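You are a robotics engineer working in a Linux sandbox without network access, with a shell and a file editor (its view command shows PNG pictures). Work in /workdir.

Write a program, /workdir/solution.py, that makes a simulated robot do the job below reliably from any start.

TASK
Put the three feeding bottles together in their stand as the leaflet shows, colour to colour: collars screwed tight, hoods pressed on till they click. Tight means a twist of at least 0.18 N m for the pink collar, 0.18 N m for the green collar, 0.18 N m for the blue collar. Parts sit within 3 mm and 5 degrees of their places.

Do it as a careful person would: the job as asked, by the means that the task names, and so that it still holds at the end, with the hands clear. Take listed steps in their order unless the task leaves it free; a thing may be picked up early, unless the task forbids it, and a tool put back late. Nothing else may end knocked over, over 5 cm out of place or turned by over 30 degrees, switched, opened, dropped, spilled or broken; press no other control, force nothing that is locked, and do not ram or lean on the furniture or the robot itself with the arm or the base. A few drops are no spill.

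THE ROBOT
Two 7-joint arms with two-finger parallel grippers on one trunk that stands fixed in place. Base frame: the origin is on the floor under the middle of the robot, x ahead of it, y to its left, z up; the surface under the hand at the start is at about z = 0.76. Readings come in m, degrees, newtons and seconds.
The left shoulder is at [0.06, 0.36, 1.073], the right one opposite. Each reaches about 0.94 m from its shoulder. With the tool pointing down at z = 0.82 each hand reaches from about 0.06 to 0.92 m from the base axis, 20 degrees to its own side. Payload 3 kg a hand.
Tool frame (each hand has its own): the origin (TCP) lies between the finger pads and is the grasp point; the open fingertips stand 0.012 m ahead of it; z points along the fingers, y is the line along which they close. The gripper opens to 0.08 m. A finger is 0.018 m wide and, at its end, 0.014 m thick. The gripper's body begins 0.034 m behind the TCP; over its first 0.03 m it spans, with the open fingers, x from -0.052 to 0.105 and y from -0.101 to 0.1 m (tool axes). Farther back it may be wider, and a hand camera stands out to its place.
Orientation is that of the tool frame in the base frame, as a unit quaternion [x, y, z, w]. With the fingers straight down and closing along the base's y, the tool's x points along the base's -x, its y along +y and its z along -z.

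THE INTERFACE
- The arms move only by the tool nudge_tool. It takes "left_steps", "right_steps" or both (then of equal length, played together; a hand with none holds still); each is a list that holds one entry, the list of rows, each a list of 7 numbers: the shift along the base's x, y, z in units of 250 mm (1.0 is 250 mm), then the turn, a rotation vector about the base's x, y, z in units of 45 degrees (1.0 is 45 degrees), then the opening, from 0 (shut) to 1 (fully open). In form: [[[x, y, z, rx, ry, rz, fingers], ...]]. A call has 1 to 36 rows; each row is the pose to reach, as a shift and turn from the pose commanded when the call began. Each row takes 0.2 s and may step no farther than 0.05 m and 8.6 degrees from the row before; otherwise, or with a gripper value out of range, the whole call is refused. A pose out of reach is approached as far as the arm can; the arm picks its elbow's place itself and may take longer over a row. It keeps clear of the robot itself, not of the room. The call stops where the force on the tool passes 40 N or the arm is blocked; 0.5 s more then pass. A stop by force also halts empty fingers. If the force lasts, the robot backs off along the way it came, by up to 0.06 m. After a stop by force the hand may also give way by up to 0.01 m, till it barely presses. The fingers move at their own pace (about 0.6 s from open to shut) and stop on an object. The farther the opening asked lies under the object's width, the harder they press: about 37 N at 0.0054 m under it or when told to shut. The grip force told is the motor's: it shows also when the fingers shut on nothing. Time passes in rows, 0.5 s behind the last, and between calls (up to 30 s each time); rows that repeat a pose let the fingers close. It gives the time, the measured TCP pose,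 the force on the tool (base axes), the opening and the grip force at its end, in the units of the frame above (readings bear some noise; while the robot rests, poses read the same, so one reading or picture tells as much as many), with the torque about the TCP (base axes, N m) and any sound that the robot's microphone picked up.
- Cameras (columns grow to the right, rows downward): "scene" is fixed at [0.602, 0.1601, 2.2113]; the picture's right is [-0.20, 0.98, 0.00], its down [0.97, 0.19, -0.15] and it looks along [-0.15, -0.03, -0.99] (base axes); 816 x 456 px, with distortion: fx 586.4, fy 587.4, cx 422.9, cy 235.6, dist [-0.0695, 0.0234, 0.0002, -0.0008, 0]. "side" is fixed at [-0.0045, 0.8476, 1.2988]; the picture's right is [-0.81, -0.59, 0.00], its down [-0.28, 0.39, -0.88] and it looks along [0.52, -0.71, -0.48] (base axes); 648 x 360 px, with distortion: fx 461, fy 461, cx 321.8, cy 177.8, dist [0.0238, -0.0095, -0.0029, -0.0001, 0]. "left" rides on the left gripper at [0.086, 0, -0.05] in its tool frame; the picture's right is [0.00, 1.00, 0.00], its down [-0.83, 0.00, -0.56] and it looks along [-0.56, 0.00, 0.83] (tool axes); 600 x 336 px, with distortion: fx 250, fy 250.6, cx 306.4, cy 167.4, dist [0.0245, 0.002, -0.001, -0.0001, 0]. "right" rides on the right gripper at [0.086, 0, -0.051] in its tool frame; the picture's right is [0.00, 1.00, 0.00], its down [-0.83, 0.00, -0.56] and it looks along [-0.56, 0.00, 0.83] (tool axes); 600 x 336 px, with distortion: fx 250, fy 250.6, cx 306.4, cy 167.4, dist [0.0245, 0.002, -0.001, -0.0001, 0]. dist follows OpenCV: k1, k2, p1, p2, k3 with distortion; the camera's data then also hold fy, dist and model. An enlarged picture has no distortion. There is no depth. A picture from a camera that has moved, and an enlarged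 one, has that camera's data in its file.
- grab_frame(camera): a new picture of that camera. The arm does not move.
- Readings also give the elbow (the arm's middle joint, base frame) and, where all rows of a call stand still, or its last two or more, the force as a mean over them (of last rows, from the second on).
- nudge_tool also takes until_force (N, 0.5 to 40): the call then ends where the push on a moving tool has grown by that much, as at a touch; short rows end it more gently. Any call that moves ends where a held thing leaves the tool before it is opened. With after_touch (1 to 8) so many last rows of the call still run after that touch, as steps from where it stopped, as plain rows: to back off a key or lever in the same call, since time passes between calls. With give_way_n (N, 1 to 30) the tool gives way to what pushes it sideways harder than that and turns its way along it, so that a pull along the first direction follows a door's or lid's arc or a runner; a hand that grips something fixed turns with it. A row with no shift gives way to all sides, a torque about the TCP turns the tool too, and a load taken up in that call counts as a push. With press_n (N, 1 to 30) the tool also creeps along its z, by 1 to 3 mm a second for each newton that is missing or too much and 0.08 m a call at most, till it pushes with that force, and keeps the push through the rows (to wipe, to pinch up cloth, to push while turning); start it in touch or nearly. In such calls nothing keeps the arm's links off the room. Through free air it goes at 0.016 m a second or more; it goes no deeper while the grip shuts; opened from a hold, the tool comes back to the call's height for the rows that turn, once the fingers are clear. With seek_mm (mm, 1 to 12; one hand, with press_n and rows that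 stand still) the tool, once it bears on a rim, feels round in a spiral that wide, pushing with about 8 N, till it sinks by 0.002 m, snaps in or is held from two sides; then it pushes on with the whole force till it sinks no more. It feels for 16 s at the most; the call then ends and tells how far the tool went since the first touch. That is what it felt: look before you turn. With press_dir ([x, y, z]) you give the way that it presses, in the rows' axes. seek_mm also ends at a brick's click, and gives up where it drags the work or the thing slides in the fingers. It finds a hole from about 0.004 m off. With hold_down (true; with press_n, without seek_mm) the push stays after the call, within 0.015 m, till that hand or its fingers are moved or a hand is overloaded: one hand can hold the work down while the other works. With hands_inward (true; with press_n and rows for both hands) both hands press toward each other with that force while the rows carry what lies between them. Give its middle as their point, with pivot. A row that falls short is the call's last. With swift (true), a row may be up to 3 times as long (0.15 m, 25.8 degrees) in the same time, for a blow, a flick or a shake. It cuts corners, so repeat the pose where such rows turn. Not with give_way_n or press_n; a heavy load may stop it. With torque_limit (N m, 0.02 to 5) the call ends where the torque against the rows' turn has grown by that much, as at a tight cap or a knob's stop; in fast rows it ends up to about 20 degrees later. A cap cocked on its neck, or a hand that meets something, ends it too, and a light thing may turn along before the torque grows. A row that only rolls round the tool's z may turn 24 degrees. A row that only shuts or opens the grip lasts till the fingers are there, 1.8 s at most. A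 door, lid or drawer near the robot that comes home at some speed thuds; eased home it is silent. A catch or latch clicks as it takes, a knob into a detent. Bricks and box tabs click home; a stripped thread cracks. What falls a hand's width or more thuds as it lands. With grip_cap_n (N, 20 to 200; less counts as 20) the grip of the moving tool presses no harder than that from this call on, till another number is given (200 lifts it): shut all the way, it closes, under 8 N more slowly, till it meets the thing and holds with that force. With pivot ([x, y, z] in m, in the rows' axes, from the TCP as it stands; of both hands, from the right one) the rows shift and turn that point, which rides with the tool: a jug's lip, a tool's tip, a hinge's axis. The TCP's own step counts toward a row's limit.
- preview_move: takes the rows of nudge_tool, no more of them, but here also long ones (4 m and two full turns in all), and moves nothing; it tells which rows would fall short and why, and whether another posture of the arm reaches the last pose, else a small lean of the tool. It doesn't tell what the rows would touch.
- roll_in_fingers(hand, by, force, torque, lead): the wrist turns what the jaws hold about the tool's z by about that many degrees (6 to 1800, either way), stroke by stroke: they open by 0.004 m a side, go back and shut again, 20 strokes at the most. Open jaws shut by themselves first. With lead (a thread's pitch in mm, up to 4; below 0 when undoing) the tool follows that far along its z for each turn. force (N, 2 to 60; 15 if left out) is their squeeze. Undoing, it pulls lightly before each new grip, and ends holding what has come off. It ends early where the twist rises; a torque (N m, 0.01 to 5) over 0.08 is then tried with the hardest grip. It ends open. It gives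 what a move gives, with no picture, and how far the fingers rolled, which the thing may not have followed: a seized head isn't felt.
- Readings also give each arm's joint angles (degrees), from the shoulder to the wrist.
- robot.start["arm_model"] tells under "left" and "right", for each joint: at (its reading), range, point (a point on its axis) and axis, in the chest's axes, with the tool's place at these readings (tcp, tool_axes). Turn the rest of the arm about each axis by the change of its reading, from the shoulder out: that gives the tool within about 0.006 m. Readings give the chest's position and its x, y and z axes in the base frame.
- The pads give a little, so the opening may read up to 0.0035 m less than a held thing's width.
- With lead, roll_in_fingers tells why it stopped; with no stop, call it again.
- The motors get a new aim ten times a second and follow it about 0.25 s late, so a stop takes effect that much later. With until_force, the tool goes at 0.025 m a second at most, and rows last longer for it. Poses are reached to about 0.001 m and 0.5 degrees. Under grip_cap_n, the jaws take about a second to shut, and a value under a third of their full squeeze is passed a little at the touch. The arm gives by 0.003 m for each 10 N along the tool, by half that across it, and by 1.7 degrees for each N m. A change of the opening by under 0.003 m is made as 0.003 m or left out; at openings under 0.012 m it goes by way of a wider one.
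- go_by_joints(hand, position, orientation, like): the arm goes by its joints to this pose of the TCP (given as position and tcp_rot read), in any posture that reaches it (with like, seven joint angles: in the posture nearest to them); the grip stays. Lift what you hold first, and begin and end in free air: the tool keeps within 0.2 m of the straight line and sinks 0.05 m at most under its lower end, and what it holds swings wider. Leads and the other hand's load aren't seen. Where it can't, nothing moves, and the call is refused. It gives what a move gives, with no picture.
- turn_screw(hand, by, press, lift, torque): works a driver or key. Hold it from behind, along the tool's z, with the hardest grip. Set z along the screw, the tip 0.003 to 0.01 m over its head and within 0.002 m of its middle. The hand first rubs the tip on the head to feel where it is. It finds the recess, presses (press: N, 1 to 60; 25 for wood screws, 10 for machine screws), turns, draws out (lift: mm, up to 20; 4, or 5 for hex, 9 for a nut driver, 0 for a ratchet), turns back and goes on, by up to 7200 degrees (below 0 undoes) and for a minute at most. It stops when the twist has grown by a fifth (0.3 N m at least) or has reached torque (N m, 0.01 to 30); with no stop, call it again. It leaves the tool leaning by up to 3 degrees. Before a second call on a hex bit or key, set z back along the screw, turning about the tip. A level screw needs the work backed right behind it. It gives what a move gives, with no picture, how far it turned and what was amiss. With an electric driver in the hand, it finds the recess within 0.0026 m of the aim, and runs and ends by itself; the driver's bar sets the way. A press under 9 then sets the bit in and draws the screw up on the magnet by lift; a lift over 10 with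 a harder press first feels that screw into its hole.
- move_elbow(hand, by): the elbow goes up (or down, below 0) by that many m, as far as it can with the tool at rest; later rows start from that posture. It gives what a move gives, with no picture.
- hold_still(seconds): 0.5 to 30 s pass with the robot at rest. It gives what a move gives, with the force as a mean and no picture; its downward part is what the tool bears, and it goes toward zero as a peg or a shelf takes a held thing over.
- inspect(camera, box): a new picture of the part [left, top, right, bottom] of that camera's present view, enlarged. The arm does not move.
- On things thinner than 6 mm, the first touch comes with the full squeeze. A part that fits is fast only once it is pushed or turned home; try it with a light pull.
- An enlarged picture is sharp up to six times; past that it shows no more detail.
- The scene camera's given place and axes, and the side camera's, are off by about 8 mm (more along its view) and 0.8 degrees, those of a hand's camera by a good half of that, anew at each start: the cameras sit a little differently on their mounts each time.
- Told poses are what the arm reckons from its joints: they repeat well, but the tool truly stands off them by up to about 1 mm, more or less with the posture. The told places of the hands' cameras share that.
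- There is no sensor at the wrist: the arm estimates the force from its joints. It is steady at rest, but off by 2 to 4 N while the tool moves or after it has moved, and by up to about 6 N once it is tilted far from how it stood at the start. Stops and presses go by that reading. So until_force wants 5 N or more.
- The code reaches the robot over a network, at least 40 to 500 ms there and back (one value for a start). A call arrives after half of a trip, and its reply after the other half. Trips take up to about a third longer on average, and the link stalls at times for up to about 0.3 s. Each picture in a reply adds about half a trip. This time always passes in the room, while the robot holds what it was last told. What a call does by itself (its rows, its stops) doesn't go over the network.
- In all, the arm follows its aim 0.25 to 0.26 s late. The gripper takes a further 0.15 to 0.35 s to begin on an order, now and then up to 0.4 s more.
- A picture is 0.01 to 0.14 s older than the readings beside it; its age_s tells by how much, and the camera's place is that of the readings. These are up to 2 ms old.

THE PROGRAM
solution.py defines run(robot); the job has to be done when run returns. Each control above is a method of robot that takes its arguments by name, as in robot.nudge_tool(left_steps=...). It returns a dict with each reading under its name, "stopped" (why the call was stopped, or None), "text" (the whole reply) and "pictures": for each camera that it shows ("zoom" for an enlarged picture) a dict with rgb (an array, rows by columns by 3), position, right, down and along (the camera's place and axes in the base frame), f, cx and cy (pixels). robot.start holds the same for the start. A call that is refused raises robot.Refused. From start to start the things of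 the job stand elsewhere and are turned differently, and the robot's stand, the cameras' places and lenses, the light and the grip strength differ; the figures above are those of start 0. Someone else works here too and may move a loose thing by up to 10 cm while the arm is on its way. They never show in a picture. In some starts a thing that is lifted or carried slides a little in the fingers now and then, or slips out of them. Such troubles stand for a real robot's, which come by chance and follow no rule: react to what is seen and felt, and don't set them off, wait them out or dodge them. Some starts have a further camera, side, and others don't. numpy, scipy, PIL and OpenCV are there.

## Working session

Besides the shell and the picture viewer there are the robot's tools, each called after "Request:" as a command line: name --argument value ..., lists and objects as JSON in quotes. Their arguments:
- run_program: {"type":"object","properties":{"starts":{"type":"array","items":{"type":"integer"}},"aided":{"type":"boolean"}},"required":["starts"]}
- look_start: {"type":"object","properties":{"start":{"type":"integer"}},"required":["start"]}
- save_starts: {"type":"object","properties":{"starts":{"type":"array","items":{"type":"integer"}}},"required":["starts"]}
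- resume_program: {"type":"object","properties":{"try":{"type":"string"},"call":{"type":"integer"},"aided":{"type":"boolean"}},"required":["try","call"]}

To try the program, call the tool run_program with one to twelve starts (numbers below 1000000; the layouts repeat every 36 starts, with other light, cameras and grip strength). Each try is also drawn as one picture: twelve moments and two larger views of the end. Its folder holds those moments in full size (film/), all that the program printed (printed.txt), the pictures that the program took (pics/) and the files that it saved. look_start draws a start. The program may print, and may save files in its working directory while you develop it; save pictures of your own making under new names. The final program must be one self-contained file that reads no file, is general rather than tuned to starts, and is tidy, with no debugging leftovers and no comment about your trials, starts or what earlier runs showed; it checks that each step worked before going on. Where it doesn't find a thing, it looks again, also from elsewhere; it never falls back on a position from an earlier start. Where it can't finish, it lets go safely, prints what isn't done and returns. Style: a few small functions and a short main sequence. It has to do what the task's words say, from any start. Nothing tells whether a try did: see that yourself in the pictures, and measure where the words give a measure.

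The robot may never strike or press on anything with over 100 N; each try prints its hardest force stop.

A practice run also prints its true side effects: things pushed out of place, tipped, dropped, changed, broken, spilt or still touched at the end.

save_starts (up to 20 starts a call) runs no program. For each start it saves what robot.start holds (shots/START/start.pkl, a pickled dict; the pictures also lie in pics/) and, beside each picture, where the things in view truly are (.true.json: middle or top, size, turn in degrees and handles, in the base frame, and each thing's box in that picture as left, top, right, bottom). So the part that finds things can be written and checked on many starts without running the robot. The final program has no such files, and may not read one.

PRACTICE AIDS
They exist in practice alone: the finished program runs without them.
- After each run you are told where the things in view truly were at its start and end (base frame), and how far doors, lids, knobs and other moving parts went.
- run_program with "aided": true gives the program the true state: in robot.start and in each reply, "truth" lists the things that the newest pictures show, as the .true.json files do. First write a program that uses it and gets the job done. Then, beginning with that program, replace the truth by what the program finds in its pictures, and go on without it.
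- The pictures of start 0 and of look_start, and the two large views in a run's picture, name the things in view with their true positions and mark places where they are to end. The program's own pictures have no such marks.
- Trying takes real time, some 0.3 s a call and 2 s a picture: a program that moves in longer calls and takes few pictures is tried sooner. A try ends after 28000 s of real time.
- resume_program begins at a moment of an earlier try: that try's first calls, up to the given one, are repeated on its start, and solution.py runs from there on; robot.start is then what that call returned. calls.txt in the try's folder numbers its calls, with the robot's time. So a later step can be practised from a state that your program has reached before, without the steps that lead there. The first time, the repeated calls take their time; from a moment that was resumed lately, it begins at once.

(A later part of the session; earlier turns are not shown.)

Request:
run_program --starts '[48,49,50,51,52,53,54,55,56,57,58,59]'

```text
start 48: the program ran to its end; ended at 1463 s after 837 calls; force stops 0; side effects: none; picture: runs/030_start48/film.png
truly, at the start (base frame, m): bottle stand middle [0.555, 0.11, 0.776], turned -17.0 degrees; pink feeding bottle middle [0.607, 0.396, 0.817], turned -49.0 degrees; vent tube middle [0.451, 0.259, 0.771], turned -95.0 degrees; teat middle [0.646, -0.063, 0.782], turned -71.0 degrees; green feeding bottle middle [0.56, 0.3, 0.817], turned -42.0 degrees; vent tube middle [0.759, 0.414, 0.771], turned 129.0 degrees; teat middle [0.739, -0.157, 0.782], turned -109.0 degrees; blue feeding bottle middle [0.445, 0.376, 0.817], turned -66.0 degrees; vent tube middle [0.654, 0.278, 0.771], turned 63.0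 degrees; teat middle [0.831, -0.224, 0.782], turned 15.0 degrees; pink collar middle [0.642, -0.156, 0.769], turned 25.0 degrees; pink hood middle [0.688, -0.298, 0.785], turned 0.0 degrees; green collar middle [0.429, -0.108, 0.769], turned -21.0 degrees; green hood middle [0.435, -0.336, 0.785], turned -16.0 degrees; blue collar middle [0.513, -0.122, 0.769], turned -1.0 degrees; blue hood middle [0.577, -0.259, 0.785], turned -56.0 degrees
truly, at the end (base frame, m): bottle stand middle [0.556, 0.113, 0.776], turned -17.0 degrees; pink feeding bottle middle [0.476, 0.137, 0.827], turned -44.0 degrees; vent tube middle [0.557, 0.111, 0.836], turned 121.0 degrees; teat middle [0.638, 0.087, 0.904], turned -64.0 degrees; green feeding bottle middle [0.557, 0.112, 0.827], turned 122.0 degrees; vent tube middle [0.476, 0.138, 0.836], turned -32.0 degrees; teat middle [0.556, 0.111, 0.904], turned 82.0 degrees; blue feeding bottle middle [0.638, 0.086, 0.827], turned -97.0 degrees; vent tube middle [0.638, 0.087, 0.836], turned -30.0 degrees; teat middle [0.475, 0.138, 0.904], turned 38.0 degrees; pink collar middle [0.476, 0.137, 0.883], turned 140.0 degrees; pink hood middle [0.476, 0.137, 0.91], turned -63.0 degrees; green collar middle [0.557, 0.112, 0.883], turned -98.0 degrees; green hood middle [0.557, 0.112, 0.91], turned 13.0 degrees; blue collar middle [0.638, 0.086, 0.883], turned 96.0 degrees; blue hood middle [0.638, 0.086, 0.91], turned -29.0 degrees
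Trouble: DROP pink bottle.
Trouble: DROP tube.
Trouble: the blue bottle is not seen where it was.
Trouble: the pink bottle is not seen where it was.
Trouble: the tube does not stay put in the fingers.
Trouble: DROP teat.
Trouble: DROP green collar.
The blue collar is tight at 0.71 N m.
The green collar is tight at 0.49 N m.
The pink collar is tight at 0.54 N m.
Trouble: DROP pink hood.
real 2499 sim 1462.8

start 49: the program ran to its end; ended at 1122 s after 618 calls; force stops 0; side effects: none; picture: runs/030_start49/film.png
truly, at the start (base frame, m): bottle stand middle [0.474, 0.091, 0.776], turned -93.0 degrees; pink feeding bottle middle [0.357, 0.26, 0.817], turned -128.0 degrees; vent tube middle [0.263, 0.122, 0.771], turned 5.0 degrees; teat middle [0.338, -0.353, 0.782], turned -177.0 degrees; green feeding bottle middle [0.366, 0.135, 0.817], turned -120.0 degrees; vent tube middle [0.404, 0.548, 0.771], turned -178.0 degrees; teat middle [0.271, -0.044, 0.782], turned -101.0 degrees; blue feeding bottle middle [0.464, 0.274, 0.817], turned 94.0 degrees; vent tube middle [0.506, 0.511, 0.771], turned -105.0 degrees; teat middle [0.551, -0.27, 0.782], turned -177.0 degrees; pink collar middle [0.629, -0.184, 0.769], turned -155.0 degrees; pink hood middle [0.41, -0.342, 0.785], turned -3.0 degrees; green collar middle [0.341, 0.035, 0.769], turned 117.0 degrees; green hood middle [0.561, -0.375, 0.785], turned 150.0 degrees; blue collar middle [0.451, -0.238, 0.769], turned 99.0 degrees; blue hood middle [0.353, -0.221, 0.785], turned 56.0 degrees
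truly, at the end (base frame, m): bottle stand middle [0.475, 0.092, 0.776], turned -93.0 degrees; pink feeding bottle middle [0.541, 0.128, 0.788], turned 177.0 degrees; vent tube middle [0.476, 0.092, 0.836], turned -54.0 degrees; teat middle [0.338, -0.353, 0.782], turned -177.0 degrees; green feeding bottle middle [0.476, 0.092, 0.827], turned -140.0 degrees; vent tube middle [0.472, 0.006, 0.836], turned -143.0 degrees; teat middle [0.476, 0.092, 0.904], turned -109.0 degrees; blue feeding bottle middle [0.472, 0.006, 0.827], turned 72.0 degrees; vent tube middle [0.506, 0.511, 0.771], turned -105.0 degrees; teat middle [0.471, 0.006, 0.904], turned -153.0 degrees; pink collar middle [0.629, -0.184, 0.769], turned -155.0 degrees; pink hood middle [0.41, -0.342, 0.785], turned -3.0 degrees; green collar middle [0.476, 0.092, 0.883], turned -156.0 degrees; green hood middle [0.531, -0.047, 0.784], turned -21.0 degrees; blue collar middle [0.472, 0.006, 0.883], turned -157.0 degrees; blue hood middle [0.472, 0.006, 0.91], turned 71.0 degrees
Trouble: DROP pink bottle.
Trouble: no hand can get at the pink bottle.
Trouble: no hand can get at the pink bottle.
Trouble: no hand can get at the pink bottle.
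Trouble: no hand can get at the pink bottle.
Trouble: no hand can get at the pink bottle.
Trouble: DROP green collar.
The blue collar is tight at 0.56 N m.
The green collar is tight at 0.53 N m.
Trouble: DROP green hood.
Trouble: no hand can get at the green hood.
Trouble: no hand can get at the green hood.
Trouble: no hand can get at the green hood.
Trouble: no hand can get at the green hood.
Trouble: no hand can get at the green hood.
Not done: the pink bottle lacks its place in its ring and all that comes after.
Not done: the green bottle lacks its hood and all that comes after.
real 1882 sim 1122.3

start 50: the program ran to its end; ended at 1187 s after 708 calls; force stops 0; side effects: wh fb teat pink on the floor; wh fb vent green on the floor; picture: runs/030_start50/film.png
truly, at the start (base frame, m): bottle stand middle [0.48, 0.097, 0.776], turned -89.0 degrees; pink feeding bottle middle [0.36, 0.596, 0.817], turned 125.0 degrees; vent tube middle [0.277, 0.553, 0.771], turned 173.0 degrees; teat middle [0.291, -0.041, 0.782], turned 102.0 degrees; green feeding bottle middle [0.363, 0.099, 0.817], turned 28.0 degrees; vent tube middle [0.609, 0.466, 0.771], turned 17.0 degrees; teat middle [0.337, -0.351, 0.782], turned -26.0 degrees; blue feeding bottle middle [0.382, 0.391, 0.817], turned -19.0 degrees; vent tube middle [0.362, 0.225, 0.771], turned -3.0 degrees; teat middle [0.547, -0.316, 0.782], turned 170.0 degrees; pink collar middle [0.536, -0.241, 0.769], turned -101.0 degrees; pink hood middle [0.5, -0.124, 0.785], turned 97.0 degrees; green collar middle [0.279, 0.14, 0.769], turned -100.0 degrees; green hood middle [0.352, -0.205, 0.785], turned -38.0 degrees; blue collar middle [0.405, -0.106, 0.769], turned -39.0 degrees;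 blue hood middle [0.61, -0.154, 0.785], turned 150.0 degrees
truly, at the end (base frame, m): bottle stand middle [0.48, 0.097, 0.776], turned -89.0 degrees; pink feeding bottle middle [0.48, 0.182, 0.827], turned 67.0 degrees; vent tube middle [0.483, 0.011, 0.836], turned -106.0 degrees; teat middle [0.294, 0.06, 0.012], turned 88.0 degrees; green feeding bottle middle [0.481, 0.096, 0.827], turned -144.0 degrees; vent tube middle [0.242, 0.097, 0.011], turned -53.0 degrees; teat middle [0.481, 0.097, 0.904], turned -155.0 degrees; blue feeding bottle middle [0.482, 0.012, 0.827], turned -68.0 degrees; vent tube middle [0.481, 0.097, 0.836], turned 112.0 degrees; teat middle [0.482, 0.011, 0.904], turned -161.0 degrees; pink collar middle [0.536, -0.241, 0.769], turned -101.0 degrees; pink hood middle [0.5, -0.124, 0.785], turned 97.0 degrees; green collar middle [0.481, 0.096, 0.883], turned -169.0 degrees; green hood middle [0.481, 0.096, 0.91], turned -29.0 degrees; blue collar middle [0.444, -0.05, 0.775], turned -32.0 degrees; blue hood middle [0.61, -0.154, 0.785], turned 150.0 degrees
Trouble: DROP green bottle.
Trouble: DROP tube.
Trouble: no tube for the pink bottle is to be seen.
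Trouble: no tube for the pink bottle is to be seen.
Trouble: no tube for the pink bottle is to be seen.
Trouble: no tube for the pink bottle is to be seen.
Trouble: no tube for the pink bottle is to be seen.
Trouble: no tube for the pink bottle is to be seen.
Trouble: DROP teat.
Trouble: DROP blue collar.
Trouble: no hand can get at the blue collar.
Trouble: no hand can get at the blue collar.
Trouble: no hand can get at the blue collar.
Trouble: no hand can get at the blue collar.
Trouble: no hand can get at the blue collar.
The green collar is tight at 0.72 N m.
Not done: the pink bottle lacks its vent tube and all that comes after.
Not done: the blue bottle lacks its collar and all that comes after.
real 1827 sim 1186.8

start 51: the program ran to its end; ended at 484 s after 367 calls; force stops 0; side effects: wh fb bottle green is still touched; picture: runs/030_start51/film.png
truly, at the start (base frame, m): bottle stand middle [0.396, 0.077, 0.776], turned 26.0 degrees; pink feeding bottle middle [0.482, 0.297, 0.817], turned -99.0 degrees; vent tube middle [0.285, 0.447, 0.775], turned -134.0 degrees; teat middle [0.304, -0.342, 0.782], turned 8.0 degrees; green feeding bottle middle [0.393, 0.279, 0.817], turned -76.0 degrees; vent tube middle [0.595, 0.496, 0.771], turned -69.0 degrees; teat middle [0.591, -0.26, 0.782], turned -174.0 degrees; blue feeding bottle middle [0.307, 0.269, 0.817], turned -147.0 degrees; vent tube middle [0.443, 0.45, 0.778], turned 36.0 degrees; teat middle [0.452, -0.069, 0.782], turned 97.0 degrees; pink collar middle [0.519, -0.196, 0.769], turned -88.0 degrees; pink hood middle [0.439, -0.282, 0.785], turned 96.0 degrees; green collar middle [0.305, -0.171, 0.769], turned -74.0 degrees; green hood middle [0.561, -0.382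, 0.785], turned 124.0 degrees; blue collar middle [0.357, -0.081, 0.769], turned -124.0 degrees; blue hood middle [0.282, -0.256, 0.785], turned -21.0 degrees
truly, at the end (base frame, m): bottle stand middle [0.396, 0.077, 0.776], turned 26.0 degrees; pink feeding bottle middle [0.482, 0.297, 0.817], turned -99.0 degrees; vent tube middle [0.285, 0.447, 0.775], turned -134.0 degrees; teat middle [0.304, -0.342, 0.782], turned 8.0 degrees; green feeding bottle middle [0.372, 0.318, 1.03], turned -151.0 degrees; vent tube middle [0.595, 0.496, 0.771], turned -69.0 degrees; teat middle [0.591, -0.26, 0.782], turned -174.0 degrees; blue feeding bottle middle [0.472, 0.114, 0.827], turned -164.0 degrees; vent tube middle [0.443, 0.45, 0.778], turned 36.0 degrees; teat middle [0.452, -0.069, 0.782], turned 97.0 degrees; pink collar middle [0.519, -0.196, 0.769], turned -88.0 degrees; pink hood middle [0.439, -0.282, 0.785], turned 96.0 degrees; green collar middle [0.305, -0.171, 0.769], turned -74.0 degrees; green hood middle [0.561, -0.382, 0.785], turned 124.0 degrees; blue collar middle [0.357, -0.081, 0.769], turned -124.0 degrees; blue hood middle [0.282, -0.256, 0.785], turned -21.0 degrees
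Trouble: DROP green bottle.
Trouble: there is no free way for the arm.
Trouble: there is no free way for the arm.
Trouble: there is no free way for the arm.
Trouble: there is no free way for the arm.
Trouble: there is no free way for the arm.
Trouble: there is no free way for the arm.
Trouble: there is no free way for the arm.
Trouble: there is no free way for the arm.
Trouble: there is no free way for the arm.
Trouble: there is no free way for the arm.
Trouble: there is no free way for the arm.
Trouble: there is no free way for the arm.
Trouble: there is no free way for the arm.
Trouble: there is no free way for the arm.
Trouble: there is no free way for the arm.
Trouble: there is no free way for the arm.
Trouble: there is no free way for the arm.
Trouble: there is no free way for the arm.
Trouble: there is no free way for the arm.
Trouble: there is no free way for the arm.
Trouble: there is no free way for the arm.
Trouble: there is no free way for the arm.
Trouble: there is no free way for the arm.
Trouble: there is no free way for the arm.
Trouble: there is no free way for the arm.
Trouble: there is no free way for the arm.
Trouble: there is no free way for the arm.
Trouble: there is no free way for the arm.
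Trouble: there is no free way for the arm.
Not done: the pink bottle lacks its place in its ring and all that comes after.
Not done: the green bottle lacks its place in its ring and all that comes after.
Not done: the blue bottle lacks its vent tube and all that comes after.
real 1077 sim 462.8

start 52: the program ran to its end; ended at 2003 s after 1025 calls; force stops 0; side effects: wh fb vent blue on the floor; picture: runs/030_start52/film.png
truly, at the start (base frame, m): bottle stand middle [0.457, 0.142, 0.776], turned -93.0 degrees; pink feeding bottle middle [0.314, 0.294, 0.817], turned 92.0 degrees; vent tube middle [0.31, 0.205, 0.771], turned 106.0 degrees; teat middle [0.382, -0.113, 0.782], turned -106.0 degrees; green feeding bottle middle [0.652, 0.47, 0.817], turned -16.0 degrees; vent tube middle [0.558, 0.592, 0.771], turned -119.0 degrees; teat middle [0.59, -0.147, 0.782], turned 18.0 degrees; blue feeding bottle middle [0.336, 0.398, 0.817], turned 73.0 degrees; vent tube middle [0.397, 0.608, 0.771], turned -63.0 degrees; teat middle [0.621, -0.262, 0.782], turned 103.0 degrees; pink collar middle [0.381, -0.043, 0.769], turned -99.0 degrees; pink hood middle [0.391, -0.209, 0.785], turned -25.0 degrees; green collar middle [0.281, -0.036, 0.769], turned 149.0 degrees; green hood middle [0.282, -0.166, 0.785], turned -102.0 degrees; blue collar middle [0.331, 0.119, 0.769], turned -101.0 degrees; blue hood middle [0.487, -0.089, 0.785], turned -74.0 degrees
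truly, at the end (base frame, m): bottle stand middle [0.457, 0.142, 0.776], turned -93.0 degrees; pink feeding bottle middle [0.461, 0.226, 0.827], turned 116.0 degrees; vent tube middle [0.457, 0.143, 0.836], turned 13.0 degrees; teat middle [0.457, 0.143, 0.904], turned -108.0 degrees; green feeding bottle middle [0.458, 0.143, 0.827], turned -59.0 degrees; vent tube middle [0.452, 0.057, 0.836], turned -64.0 degrees; teat middle [0.569, -0.056, 0.782], turned 27.0 degrees; blue feeding bottle middle [0.452, 0.057, 0.827], turned 21.0 degrees; vent tube middle [0.33, -0.123, 0.011], turned 178.0 degrees; teat middle [0.452, 0.057, 0.904], turned 130.0 degrees; pink collar middle [0.381, -0.043, 0.769], turned -99.0 degrees; pink hood middle [0.391, -0.209, 0.785], turned -25.0 degrees; green collar middle [0.355, 0.062, 0.769], turned -59.0 degrees; green hood middle [0.282, -0.166, 0.785], turned -102.0 degrees; blue collar middle [0.452, 0.057, 0.883], turned -8.0 degrees; blue hood middle [0.487, -0.089, 0.785], turned -74.0 degrees
Trouble: DROP pink bottle.
Trouble: there is no free way for the arm.
Trouble: DROP tube.
Trouble: the tube is not seen where it was.
Trouble: the green bottle is not seen where it was.
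Trouble: the tube slipped out of the fingers.
Trouble: the green bottle is not seen where it was.
Trouble: the pink bottle is not seen where it was.
Trouble: the pink bottle is not seen where it was.
Trouble: no tube for the pink bottle is to be seen.
Trouble: no tube for the pink bottle is to be seen.
Trouble: no tube for the pink bottle is to be seen.
Trouble: no tube for the pink bottle is to be seen.
Trouble: DROP teat.
Trouble: the green collar slipped out of the fingers.
Trouble: no hand can get at the green collar.
Trouble: no hand can get at the green collar.
Trouble: no hand can get at the green collar.
Trouble: no hand can get at the green collar.
Trouble: no hand can get at the green collar.
Trouble: no hand can get at the green collar.
Trouble: no hand can get at the green collar.
Trouble: no hand can get at the green collar.
Trouble: no hand can get at the green collar.
Trouble: no hand can get at the green collar.
Trouble: no hand can get at the green collar.
Not done: the pink bottle lacks its vent tube and all that comes after.
Not done: the green bottle lacks its collar and all that comes after.
Not done: the blue bottle lacks its tight collar and all that comes after.
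real 2681 sim 2002.5

start 53: the program ran to its end; ended at 1281 s after 773 calls; force stops 0; side effects: wh fb vent blue on the floor; picture: runs/030_start53/film.png
truly, at the start (base frame, m): bottle stand middle [0.623, 0.088, 0.776], turned -75.0 degrees; pink feeding bottle middle [0.498, 0.12, 0.817], turned 101.0 degrees; vent tube middle [0.583, 0.303, 0.771], turned -23.0 degrees; teat middle [0.408, -0.225, 0.782], turned -154.0 degrees; green feeding bottle middle [0.571, 0.53, 0.817], turned -174.0 degrees; vent tube middle [0.638, 0.294, 0.771], turned 48.0 degrees; teat middle [0.645, -0.128, 0.782], turned 112.0 degrees; blue feeding bottle middle [0.462, 0.275, 0.817], turned -153.0 degrees; vent tube middle [0.381, 0.42, 0.766], turned 92.0 degrees; teat middle [0.691, -0.26, 0.782], turned 56.0 degrees; pink collar middle [0.478, 0.014, 0.769], turned -156.0 degrees; pink hood middle [0.746, -0.338, 0.785], turned -2.0 degrees; green collar middle [0.522, -0.39, 0.769], turned 116.0 degrees; green hood middle [0.496, -0.239, 0.785], turned 62.0 degrees; blue collar middle [0.44, -0.103, 0.769], turned -145.0 degrees; blue hood middle [0.545, -0.105, 0.785], turned 0.0 degrees
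truly, at the end (base frame, m): bottle stand middle [0.623, 0.088, 0.776], turned -76.0 degrees; pink feeding bottle middle [0.602, 0.171, 0.827], turned 116.0 degrees; vent tube middle [0.645, 0.005, 0.836], turned -62.0 degrees; teat middle [0.408, -0.225, 0.782], turned -154.0 degrees; green feeding bottle middle [0.622, 0.087, 0.827], turned -58.0 degrees; vent tube middle [0.622, 0.087, 0.836], turned -65.0 degrees; teat middle [0.622, 0.087, 0.904], turned -64.0 degrees; blue feeding bottle middle [0.645, 0.005, 0.827], turned -178.0 degrees; vent tube middle [-0.503, 0.972, 0.016], turned -11.0 degrees; teat middle [0.644, 0.005, 0.904], turned 84.0 degrees; pink collar middle [0.478, 0.014, 0.769], turned -156.0 degrees; pink hood middle [0.746, -0.338, 0.785], turned -2.0 degrees; green collar middle [0.622, 0.087, 0.883], turned 72.0 degrees; green hood middle [0.622, 0.087, 0.91], turned 88.0 degrees; blue collar middle [0.645, 0.005, 0.883], turned -53.0 degrees; blue hood middle [0.645, 0.005, 0.91], turned 31.0 degrees
Trouble: DROP green bottle.
Trouble: DROP tube.
Trouble: the blue bottle is not seen where it was.
Trouble: the green bottle is not seen where it was.
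Trouble: the green bottle is not seen where it was.
Trouble: no tube for the pink bottle is to be seen.
Trouble: no tube for the pink bottle is to be seen.
Trouble: no tube for the pink bottle is to be seen.
Trouble: no tube for the pink bottle is to be seen.
Trouble: no tube for the pink bottle is to be seen.
Trouble: no tube for the pink bottle is to be seen.
Trouble: DROP teat.
The blue collar is tight at 0.50 N m.
The green collar is tight at 0.62 N m.
Not done: the pink bottle lacks its vent tube and all that comes after.
real 2111 sim 1280.8

start 54: the program ran to its end; ended at 1429 s after 822 calls; force stops 0; side effects: none; picture: runs/030_start54/film.png
truly, at the start (base frame, m): bottle stand middle [0.508, 0.139, 0.776], turned 96.0 degrees; pink feeding bottle middle [0.368, 0.255, 0.817], turned -12.0 degrees; vent tube middle [0.518, 0.466, 0.775], turned -2.0 degrees; teat middle [0.311, -0.003, 0.782], turned -113.0 degrees; green feeding bottle middle [0.558, 0.355, 0.817], turned -168.0 degrees; vent tube middle [0.712, 0.423, 0.771], turned 118.0 degrees; teat middle [0.511, -0.233, 0.782], turned 169.0 degrees; blue feeding bottle middle [0.356, 0.372, 0.817], turned 9.0 degrees; vent tube middle [0.641, 0.564, 0.771], turned -177.0 degrees; teat middle [0.529, -0.054, 0.782], turned 149.0 degrees; pink collar middle [0.393, -0.017, 0.769], turned -54.0 degrees; pink hood middle [0.503, -0.316, 0.785], turned -117.0 degrees; green collar middle [0.3, -0.285, 0.769], turned 158.0 degrees; green hood middle [0.356, -0.133, 0.785], turned -96.0 degrees; blue collar middle [0.362, 0.095, 0.769], turned -141.0 degrees; blue hood middle [0.602, -0.258, 0.785], turned -98.0 degrees
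truly, at the end (base frame, m): bottle stand middle [0.508, 0.139, 0.776], turned 96.0 degrees; pink feeding bottle middle [0.516, 0.055, 0.827], turned -163.0 degrees; vent tube middle [0.516, 0.054, 0.836], turned -43.0 degrees; teat middle [0.497, 0.225, 0.904], turned 92.0 degrees; green feeding bottle middle [0.507, 0.14, 0.827], turned 96.0 degrees; vent tube middle [0.712, 0.423, 0.771], turned 118.0 degrees; teat middle [0.511, -0.233, 0.782], turned 169.0 degrees; blue feeding bottle middle [0.498, 0.225, 0.827], turned 155.0 degrees; vent tube middle [0.497, 0.225, 0.836], turned 84.0 degrees; teat middle [0.516, 0.054, 0.904], turned 10.0 degrees; pink collar middle [0.516, 0.055, 0.883], turned -138.0 degrees; pink hood middle [0.516, 0.055, 0.91], turned -74.0 degrees; green collar middle [0.3, -0.285, 0.769], turned 158.0 degrees; green hood middle [0.356, -0.133, 0.785], turned -96.0 degrees; blue collar middle [0.498, 0.225, 0.883], turned 105.0 degrees; blue hood middle [0.498, 0.225, 0.91], turned -7.0 degrees
Trouble: DROP green bottle.
Trouble: something on the table has moved.
Trouble: the green bottle is not seen where it was.
Trouble: DROP tube.
Trouble: the fingers missed the tube.
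Trouble: the green bottle is not seen where it was.
Trouble: the green bottle is not seen where it was.
Trouble: the green bottle is not seen where it was.
Trouble: DROP blue collar.
The blue collar is tight at 0.77 N m.
The pink collar is tight at 0.46 N m.
Trouble: the blue hood does not go home.
Trouble: DROP blue hood.
Not done: the green bottle lacks its vent tube and all that comes after.
real 2381 sim 1429.2

start 55: the program ran to its end; ended at 2286 s after 1130 calls; force stops 1, the hardest at 40 N; side effects: wh fb hood pink on the floor; wh fb bottle blue on the floor; wh fb collar pink is still touched; wh fb teat pink is still touched; picture: runs/030_start55/film.png
truly, at the start (base frame, m): bottle stand middle [0.429, 0.119, 0.776], turned 60.0 degrees; pink feeding bottle middle [0.5, 0.387, 0.817], turned 120.0 degrees; vent tube middle [0.499, 0.574, 0.771], turned -97.0 degrees; teat middle [0.6, 0.041, 0.782], turned 58.0 degrees; green feeding bottle middle [0.61, 0.331, 0.817], turned -95.0 degrees; vent tube middle [0.473, 0.294, 0.771], turned 106.0 degrees; teat middle [0.591, 0.24, 0.782], turned 101.0 degrees; blue feeding bottle middle [0.394, 0.365, 0.817], turned 132.0 degrees; vent tube middle [0.702, 0.491, 0.771], turned -177.0 degrees; teat middle [0.699, -0.326, 0.782], turned 102.0 degrees; pink collar middle [0.69, -0.21, 0.769], turned 100.0 degrees; pink hood middle [0.566, -0.198, 0.785], turned 72.0 degrees; green collar middle [0.348, -0.09, 0.769], turned -133.0 degrees; green hood middle [0.454, -0.307, 0.785], turned 21.0 degrees; blue collar middle [0.456, -0.168, 0.769], turned -73.0 degrees; blue hood middle [0.506, -0.067, 0.785], turned -32.0 degrees
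truly, at the end (base frame, m): bottle stand middle [0.431, 0.119, 0.776], turned 60.0 degrees; pink feeding bottle middle [0.372, -0.311, 1.11], turned -136.0 degrees; vent tube middle [0.499, 0.574, 0.771], turned -97.0 degrees; teat middle [0.386, -0.311, 1.185], turned -127.0 degrees; green feeding bottle middle [0.43, 0.12, 0.827], turned 68.0 degrees; vent tube middle [0.374, -0.311, 1.119], turned -69.0 degrees; teat middle [0.43, 0.12, 0.904], turned -81.0 degrees; blue feeding bottle middle [-0.291, 0.638, 0.032], turned 37.0 degrees; vent tube middle [0.43, 0.121, 0.836], turned 92.0 degrees; teat middle [0.699, -0.326, 0.782], turned 102.0 degrees; pink collar middle [0.382, -0.31, 1.165], turned 45.0 degrees; pink hood middle [0.433, -0.18, 0.024], turned 83.0 degrees; green collar middle [0.43, 0.12, 0.883], turned 167.0 degrees; green hood middle [0.43, 0.12, 0.91], turned 67.0 degrees; blue collar middle [0.456, -0.168, 0.769], turned -73.0 degrees; blue hood middle [0.506, -0.067, 0.785], turned -32.0 degrees
Trouble: DROP blue bottle.
Trouble: no bottle for the blue bottle is to be seen.
Trouble: no bottle for the blue bottle is to be seen.
Trouble: no bottle for the blue bottle is to be seen.
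Trouble: no bottle for the blue bottle is to be seen.
Trouble: no bottle for the blue bottle is to be seen.
Trouble: the pink bottle is not seen where it was.
Trouble: DROP tube.
Trouble: DROP teat.
Trouble: DROP green collar.
The green collar is tight at 0.37 N m.
The pink collar is tight at 0.56 N m.
Trouble: the pink collar is not seen where it was.
Trouble: DROP pink hood.
Trouble: something on the table has moved.
Trouble: something on the table has moved.
Trouble: something on the table has moved.
Trouble: something on the table has moved.
Trouble: something on the table has moved.
Trouble: there is no room to put the pink hood down.
Trouble: there is no room to put the pink hood down.
Trouble: there is no room to put the pink hood down.
Trouble: there is no room to put the pink hood down.
Trouble: there is no room to put the pink hood down.
Trouble: there is no room to put the pink hood down.
Trouble: there is no room to put the pink hood down.
Trouble: there is no room to put the pink hood down.
Trouble: there is no room to put the pink hood down.
Trouble: there is no room to put the pink hood down.
Trouble: there is no room to put the pink hood down.
Trouble: there is no room to put the pink hood down.
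Not done: the pink bottle lacks its place in its ring and all that comes after.
Not done: the blue bottle lacks its place in its ring and all that comes after.
real 4955 sim 2286.2

start 56: the program ran to its end; ended at 1649 s after 836 calls; force stops 0; side effects: none; picture: runs/030_start56/film.png
truly, at the start (base frame, m): bottle stand middle [0.58, 0.164, 0.776], turned -86.0 degrees; pink feeding bottle middle [0.822, 0.435, 0.817], turned 0.0 degrees; vent tube middle [0.439, 0.476, 0.771], turned 34.0 degrees; teat middle [0.433, -0.094, 0.782], turned -107.0 degrees; green feeding bottle middle [0.45, 0.23, 0.817], turned -121.0 degrees; vent tube middle [0.467, 0.619, 0.771], turned 41.0 degrees; teat middle [0.474, 0.149, 0.782], turned -91.0 degrees; blue feeding bottle middle [0.517, 0.362, 0.817], turned 146.0 degrees; vent tube middle [0.594, 0.501, 0.775], turned 163.0 degrees; teat middle [0.673, 0.036, 0.782], turned 81.0 degrees; pink collar middle [0.646, -0.066, 0.769], turned 119.0 degrees; pink hood middle [0.621, -0.3, 0.785], turned 101.0 degrees; green collar middle [0.434, -0.318, 0.769], turned -60.0 degrees; green hood middle [0.518, -0.136, 0.785], turned -89.0 degrees; blue collar middle [0.471, 0.058, 0.769], turned -114.0 degrees; blue hood middle [0.543, -0.044, 0.785], turned 93.0 degrees
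truly, at the end (base frame, m): bottle stand middle [0.58, 0.164, 0.776], turned -86.0 degrees; pink feeding bottle middle [0.574, 0.247, 0.827], turned -171.0 degrees; vent tube middle [0.574, 0.246, 0.836], turned -106.0 degrees; teat middle [0.579, 0.163, 0.904], turned -85.0 degrees; green feeding bottle middle [0.58, 0.163, 0.827], turned -116.0 degrees; vent tube middle [0.586, 0.078, 0.836], turned 9.0 degrees; blue feeding bottle middle [0.586, 0.078, 0.827], turned 109.0 degrees; vent tube middle [0.58, 0.162, 0.836], turned -49.0 degrees; teat middle [0.643, 0.272, 0.772], turned -11.0 degrees; pink collar middle [0.646, -0.066, 0.769], turned 119.0 degrees; pink hood middle [0.621, -0.3, 0.785], turned 101.0 degrees; green collar middle [0.58, 0.163, 0.883], turned 115.0 degrees; green hood middle [0.58, 0.163, 0.91], turned -59.0 degrees; blue collar middle [0.586, 0.078, 0.883], turned -6.0 degrees; blue hood middle [0.586, 0.078, 0.91], turned 115.0 degrees; drying rack middle [0.555, 0.49, 0.78], turned -90.0 degrees
Trouble: DROP pink bottle.
Trouble: DROP tube.
Trouble: the blue bottle is not seen where it was.
Trouble: the green bottle is not seen where it was.
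Trouble: the green bottle is not seen where it was.
Trouble: the pink bottle is not seen where it was.
Trouble: the pink bottle is not seen where it was.
Trouble: DROP teat.
Trouble: no hand can get at the teat.
Trouble: no hand can get at the teat.
Trouble: no hand can get at the teat.
Trouble: no hand can get at the teat.
Trouble: no hand can get at the teat.
The blue collar is tight at 0.49 N m.
The green collar is tight at 0.43 N m.
Trouble: DROP green hood.
Not done: the pink bottle lacks its teat and all that comes after.
real 2540 sim 1648.3

start 57: the program ran to its end; ended at 1231 s after 632 calls; force stops 0; side effects: none; picture: runs/030_start57/film.png
truly, at the start (base frame, m): bottle stand middle [0.533, 0.062, 0.776], turned -87.0 degrees; pink feeding bottle middle [0.484, 0.292, 0.817], turned -90.0 degrees; vent tube middle [0.349, 0.186, 0.771], turned 24.0 degrees; teat middle [0.371, 0.066, 0.782], turned -22.0 degrees; green feeding bottle middle [0.577, 0.318, 0.817], turned -4.0 degrees; vent tube middle [0.636, 0.553, 0.775], turned 81.0 degrees; teat middle [0.564, 0.239, 0.782], turned 16.0 degrees; blue feeding bottle middle [0.489, 0.544, 0.817], turned -99.0 degrees; vent tube middle [0.432, 0.377, 0.771], turned 176.0 degrees; teat middle [0.492, -0.274, 0.782], turned -103.0 degrees; pink collar middle [0.483, -0.358, 0.769], turned -32.0 degrees; pink hood middle [0.569, -0.176, 0.785], turned 33.0 degrees; green collar middle [0.39, -0.106, 0.769], turned -152.0 degrees; green hood middle [0.343, -0.317, 0.785], turned 15.0 degrees; blue collar middle [0.463, -0.193, 0.769], turned 177.0 degrees; blue hood middle [0.706, -0.26, 0.785], turned 27.0 degrees
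truly, at the end (base frame, m): bottle stand middle [0.534, 0.062, 0.776], turned -87.0 degrees; pink feeding bottle middle [0.53, 0.148, 0.827], turned -113.0 degrees; vent tube middle [0.401, 0.19, 0.771], turned -124.0 degrees; teat middle [0.53, 0.148, 0.904], turned -50.0 degrees; green feeding bottle middle [0.634, 0.238, 0.787], turned -26.0 degrees; vent tube middle [0.53, 0.147, 0.836], turned -88.0 degrees; teat middle [0.562, 0.239, 0.782], turned 16.0 degrees; blue feeding bottle middle [0.538, -0.023, 0.827], turned -162.0 degrees; vent tube middle [0.538, -0.024, 0.836], turned -69.0 degrees; teat middle [0.538, -0.023, 0.904], turned -75.0 degrees; pink collar middle [0.53, 0.148, 0.883], turned 92.0 degrees; pink hood middle [0.53, 0.148, 0.91], turned 62.0 degrees; green collar middle [0.39, -0.106, 0.769], turned -152.0 degrees; green hood middle [0.343, -0.317, 0.785], turned 15.0 degrees; blue collar middle [0.538, -0.023, 0.883], turned -81.0 degrees; blue hood middle [0.538, -0.023, 0.91], turned 59.0 degrees
Trouble: DROP green bottle.
Trouble: no hand can get at the green bottle.
Trouble: no hand can get at the green bottle.
Trouble: no hand can get at the green bottle.
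Trouble: no hand can get at the green bottle.
Trouble: no hand can get at the green bottle.
Trouble: the pink bottle is not seen where it was.
Trouble: DROP tube.
Trouble: DROP teat.
Trouble: DROP blue collar.
The blue collar is tight at 0.40 N m.
The pink collar is tight at 0.43 N m.
Trouble: DROP blue hood.
Not done: the green bottle lacks its place in its ring and all that comes after.
real 1938 sim 1230.5

start 58: the program ran to its end; ended at 1834 s after 1063 calls; force stops 1, the hardest at 40 N; side effects: none; picture: runs/030_start58/film.png
truly, at the start (base frame, m): bottle stand middle [0.583, 0.153, 0.776], turned -107.0 degrees; pink feeding bottle middle [0.443, 0.18, 0.817], turned -72.0 degrees; vent tube middle [0.663, 0.568, 0.771], turned -121.0 degrees; teat middle [0.435, 0.057, 0.782], turned -16.0 degrees; green feeding bottle middle [0.606, 0.394, 0.817], turned -119.0 degrees; vent tube middle [0.445, 0.592, 0.771], turned -152.0 degrees; teat middle [0.677, -0.156, 0.782], turned -120.0 degrees; blue feeding bottle middle [0.517, 0.374, 0.817], turned -98.0 degrees; vent tube middle [0.435, 0.276, 0.771], turned -168.0 degrees; teat middle [0.589, -0.064, 0.782], turned -22.0 degrees; pink collar middle [0.483, -0.097, 0.769], turned 22.0 degrees; pink hood middle [0.568, -0.208, 0.785], turned -73.0 degrees; green collar middle [0.646, -0.325, 0.769], turned 15.0 degrees; green hood middle [0.486, -0.204, 0.785], turned -74.0 degrees; blue collar middle [0.477, -0.301, 0.769], turned -127.0 degrees; blue hood middle [0.805, -0.121, 0.785], turned -30.0 degrees
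truly, at the end (base frame, m): bottle stand middle [0.584, 0.153, 0.776], turned -107.0 degrees; pink feeding bottle middle [0.608, 0.235, 0.827], turned -51.0 degrees; vent tube middle [0.465, 0.207, 0.826], turned -28.0 degrees; teat middle [0.558, 0.071, 0.904], turned -6.0 degrees; green feeding bottle middle [0.465, 0.207, 0.817], turned -113.0 degrees; vent tube middle [0.608, 0.235, 0.836], turned 173.0 degrees; teat middle [0.608, 0.235, 0.904], turned 98.0 degrees; blue feeding bottle middle [0.558, 0.072, 0.827], turned -99.0 degrees; vent tube middle [0.558, 0.072, 0.836], turned -93.0 degrees; teat middle [0.465, 0.207, 0.894], turned 64.0 degrees; pink collar middle [0.608, 0.235, 0.883], turned 163.0 degrees; pink hood middle [0.451, -0.023, 0.785], turned 64.0 degrees; green collar middle [0.465, 0.207, 0.877], turned -178.0 degrees; green hood middle [0.486, -0.204, 0.785], turned -74.0 degrees; blue collar middle [0.558, 0.072, 0.883], turned -12.0 degrees; blue hood middle [0.558, 0.072, 0.91], turned -15.0 degrees
Trouble: DROP blue bottle.
Trouble: DROP tube.
Trouble: the tube does not sit right over the blue ring.
Trouble: the pink bottle is not seen where it was.
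Trouble: DROP teat.
Trouble: the teat is not seen where it was.
Trouble: DROP pink collar.
Trouble: the part slipped out of the fingers.
Trouble: the green bottle does not go home.
Trouble: no bottle for the green bottle is to be seen.
Trouble: no bottle for the green bottle is to be seen.
Trouble: the fingers met something at the green bottle.
Trouble: no bottle for the green bottle is to be seen.
Trouble: no bottle for the green bottle is to be seen.
The blue collar is tight at 0.59 N m.
Trouble: the hand met something at the pink bottle.
Trouble: the arm fell short of its aim.
Trouble: the arm fell short of its aim.
Trouble: the arm fell short of its aim.
Trouble: the hand met something at the pink bottle.
Trouble: the arm fell short of its aim.
Not done: the pink bottle lacks its tight collar and all that comes after.
Not done: the green bottle lacks its place in its ring and all that comes after.
real 2853 sim 1833.5

start 59: the program ran to its end; ended at 1343 s after 666 calls; force stops 0; side effects: wh fb bottle green on the floor; picture: runs/030_start59/film.png
truly, at the start (base frame, m): bottle stand middle [0.431, 0.119, 0.776], turned -91.0 degrees; pink feeding bottle middle [0.377, 0.621, 0.817], turned 161.0 degrees; vent tube middle [0.402, 0.334, 0.771], turned 83.0 degrees; teat middle [0.248, 0.179, 0.782], turned -174.0 degrees; green feeding bottle middle [0.287, 0.363, 0.817], turned -148.0 degrees; vent tube middle [0.302, 0.226, 0.771], turned -175.0 degrees; teat middle [0.347, 0.149, 0.782], turned -88.0 degrees; blue feeding bottle middle [0.264, 0.098, 0.817], turned 132.0 degrees; vent tube middle [0.482, 0.564, 0.771], turned 90.0 degrees; teat middle [0.519, 0.237, 0.782], turned 111.0 degrees; pink collar middle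 [0.41, -0.097, 0.769], turned 172.0 degrees; pink hood middle [0.307, -0.196, 0.785], turned -108.0 degrees; green collar middle [0.321, -0.006, 0.769], turned 113.0 degrees; green hood middle [0.418, -0.211, 0.785], turned -59.0 degrees; blue collar middle [0.411, -0.302, 0.769], turned -167.0 degrees; blue hood middle [0.57, -0.234, 0.785], turned -102.0 degrees
truly, at the end (base frame, m): bottle stand middle [0.431, 0.119, 0.776], turned -91.0 degrees; pink feeding bottle middle [0.432, 0.205, 0.827], turned 97.0 degrees; vent tube middle [0.402, 0.334, 0.771], turned 83.0 degrees; teat middle [0.432, 0.204, 0.904], turned 173.0 degrees; green feeding bottle middle [0.294, 0.555, 0.027], turned -27.0 degrees; vent tube middle [0.431, 0.204, 0.836], turned -106.0 degrees; teat middle [0.347, 0.149, 0.782], turned -88.0 degrees; blue feeding bottle middle [0.428, 0.034, 0.827], turned 115.0 degrees; vent tube middle [0.484, 0.523, 0.775], turned -133.0 degrees; teat middle [0.519, 0.237, 0.782], turned 111.0 degrees; pink collar middle [0.541, -0.019, 0.769], turned -35.0 degrees; pink hood middle [0.307, -0.196, 0.785], turned -108.0 degrees; green collar middle [0.321, -0.006, 0.769], turned 113.0 degrees; green hood middle [0.418, -0.211, 0.785], turned -59.0 degrees; blue collar middle [0.411, -0.302, 0.769], turned -167.0 degrees; blue hood middle [0.57, -0.234, 0.785], turned -102.0 degrees
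Trouble: the green bottle slipped out of the fingers.
Trouble: no bottle for the green bottle is to be seen.
Trouble: no bottle for the green bottle is to be seen.
Trouble: no bottle for the green bottle is to be seen.
Trouble: no bottle for the green bottle is to be seen.
Trouble: no bottle for the green bottle is to be seen.
Trouble: DROP pink bottle.
Trouble: DROP tube.
Trouble: the blue bottle is not seen where it was.
Trouble: the blue bottle is not seen where it was.
Trouble: the blue bottle is not seen where it was.
Trouble: the blue bottle is not seen where it was.
Trouble: the blue bottle is not seen where it was.
Trouble: DROP pink collar.
Trouble: no hand can get at the pink collar.
Trouble: no hand can get at the pink collar.
Trouble: no hand can get at the pink collar.
Trouble: no hand can get at the pink collar.
Trouble: no hand can get at the pink collar.
Not done: the pink bottle lacks its collar and all that comes after.
Not done: the green bottle lacks its place in its ring and all that comes after.
Not done: the blue bottle lacks its vent tube and all that comes after.
real 1890 sim 1342.4
```

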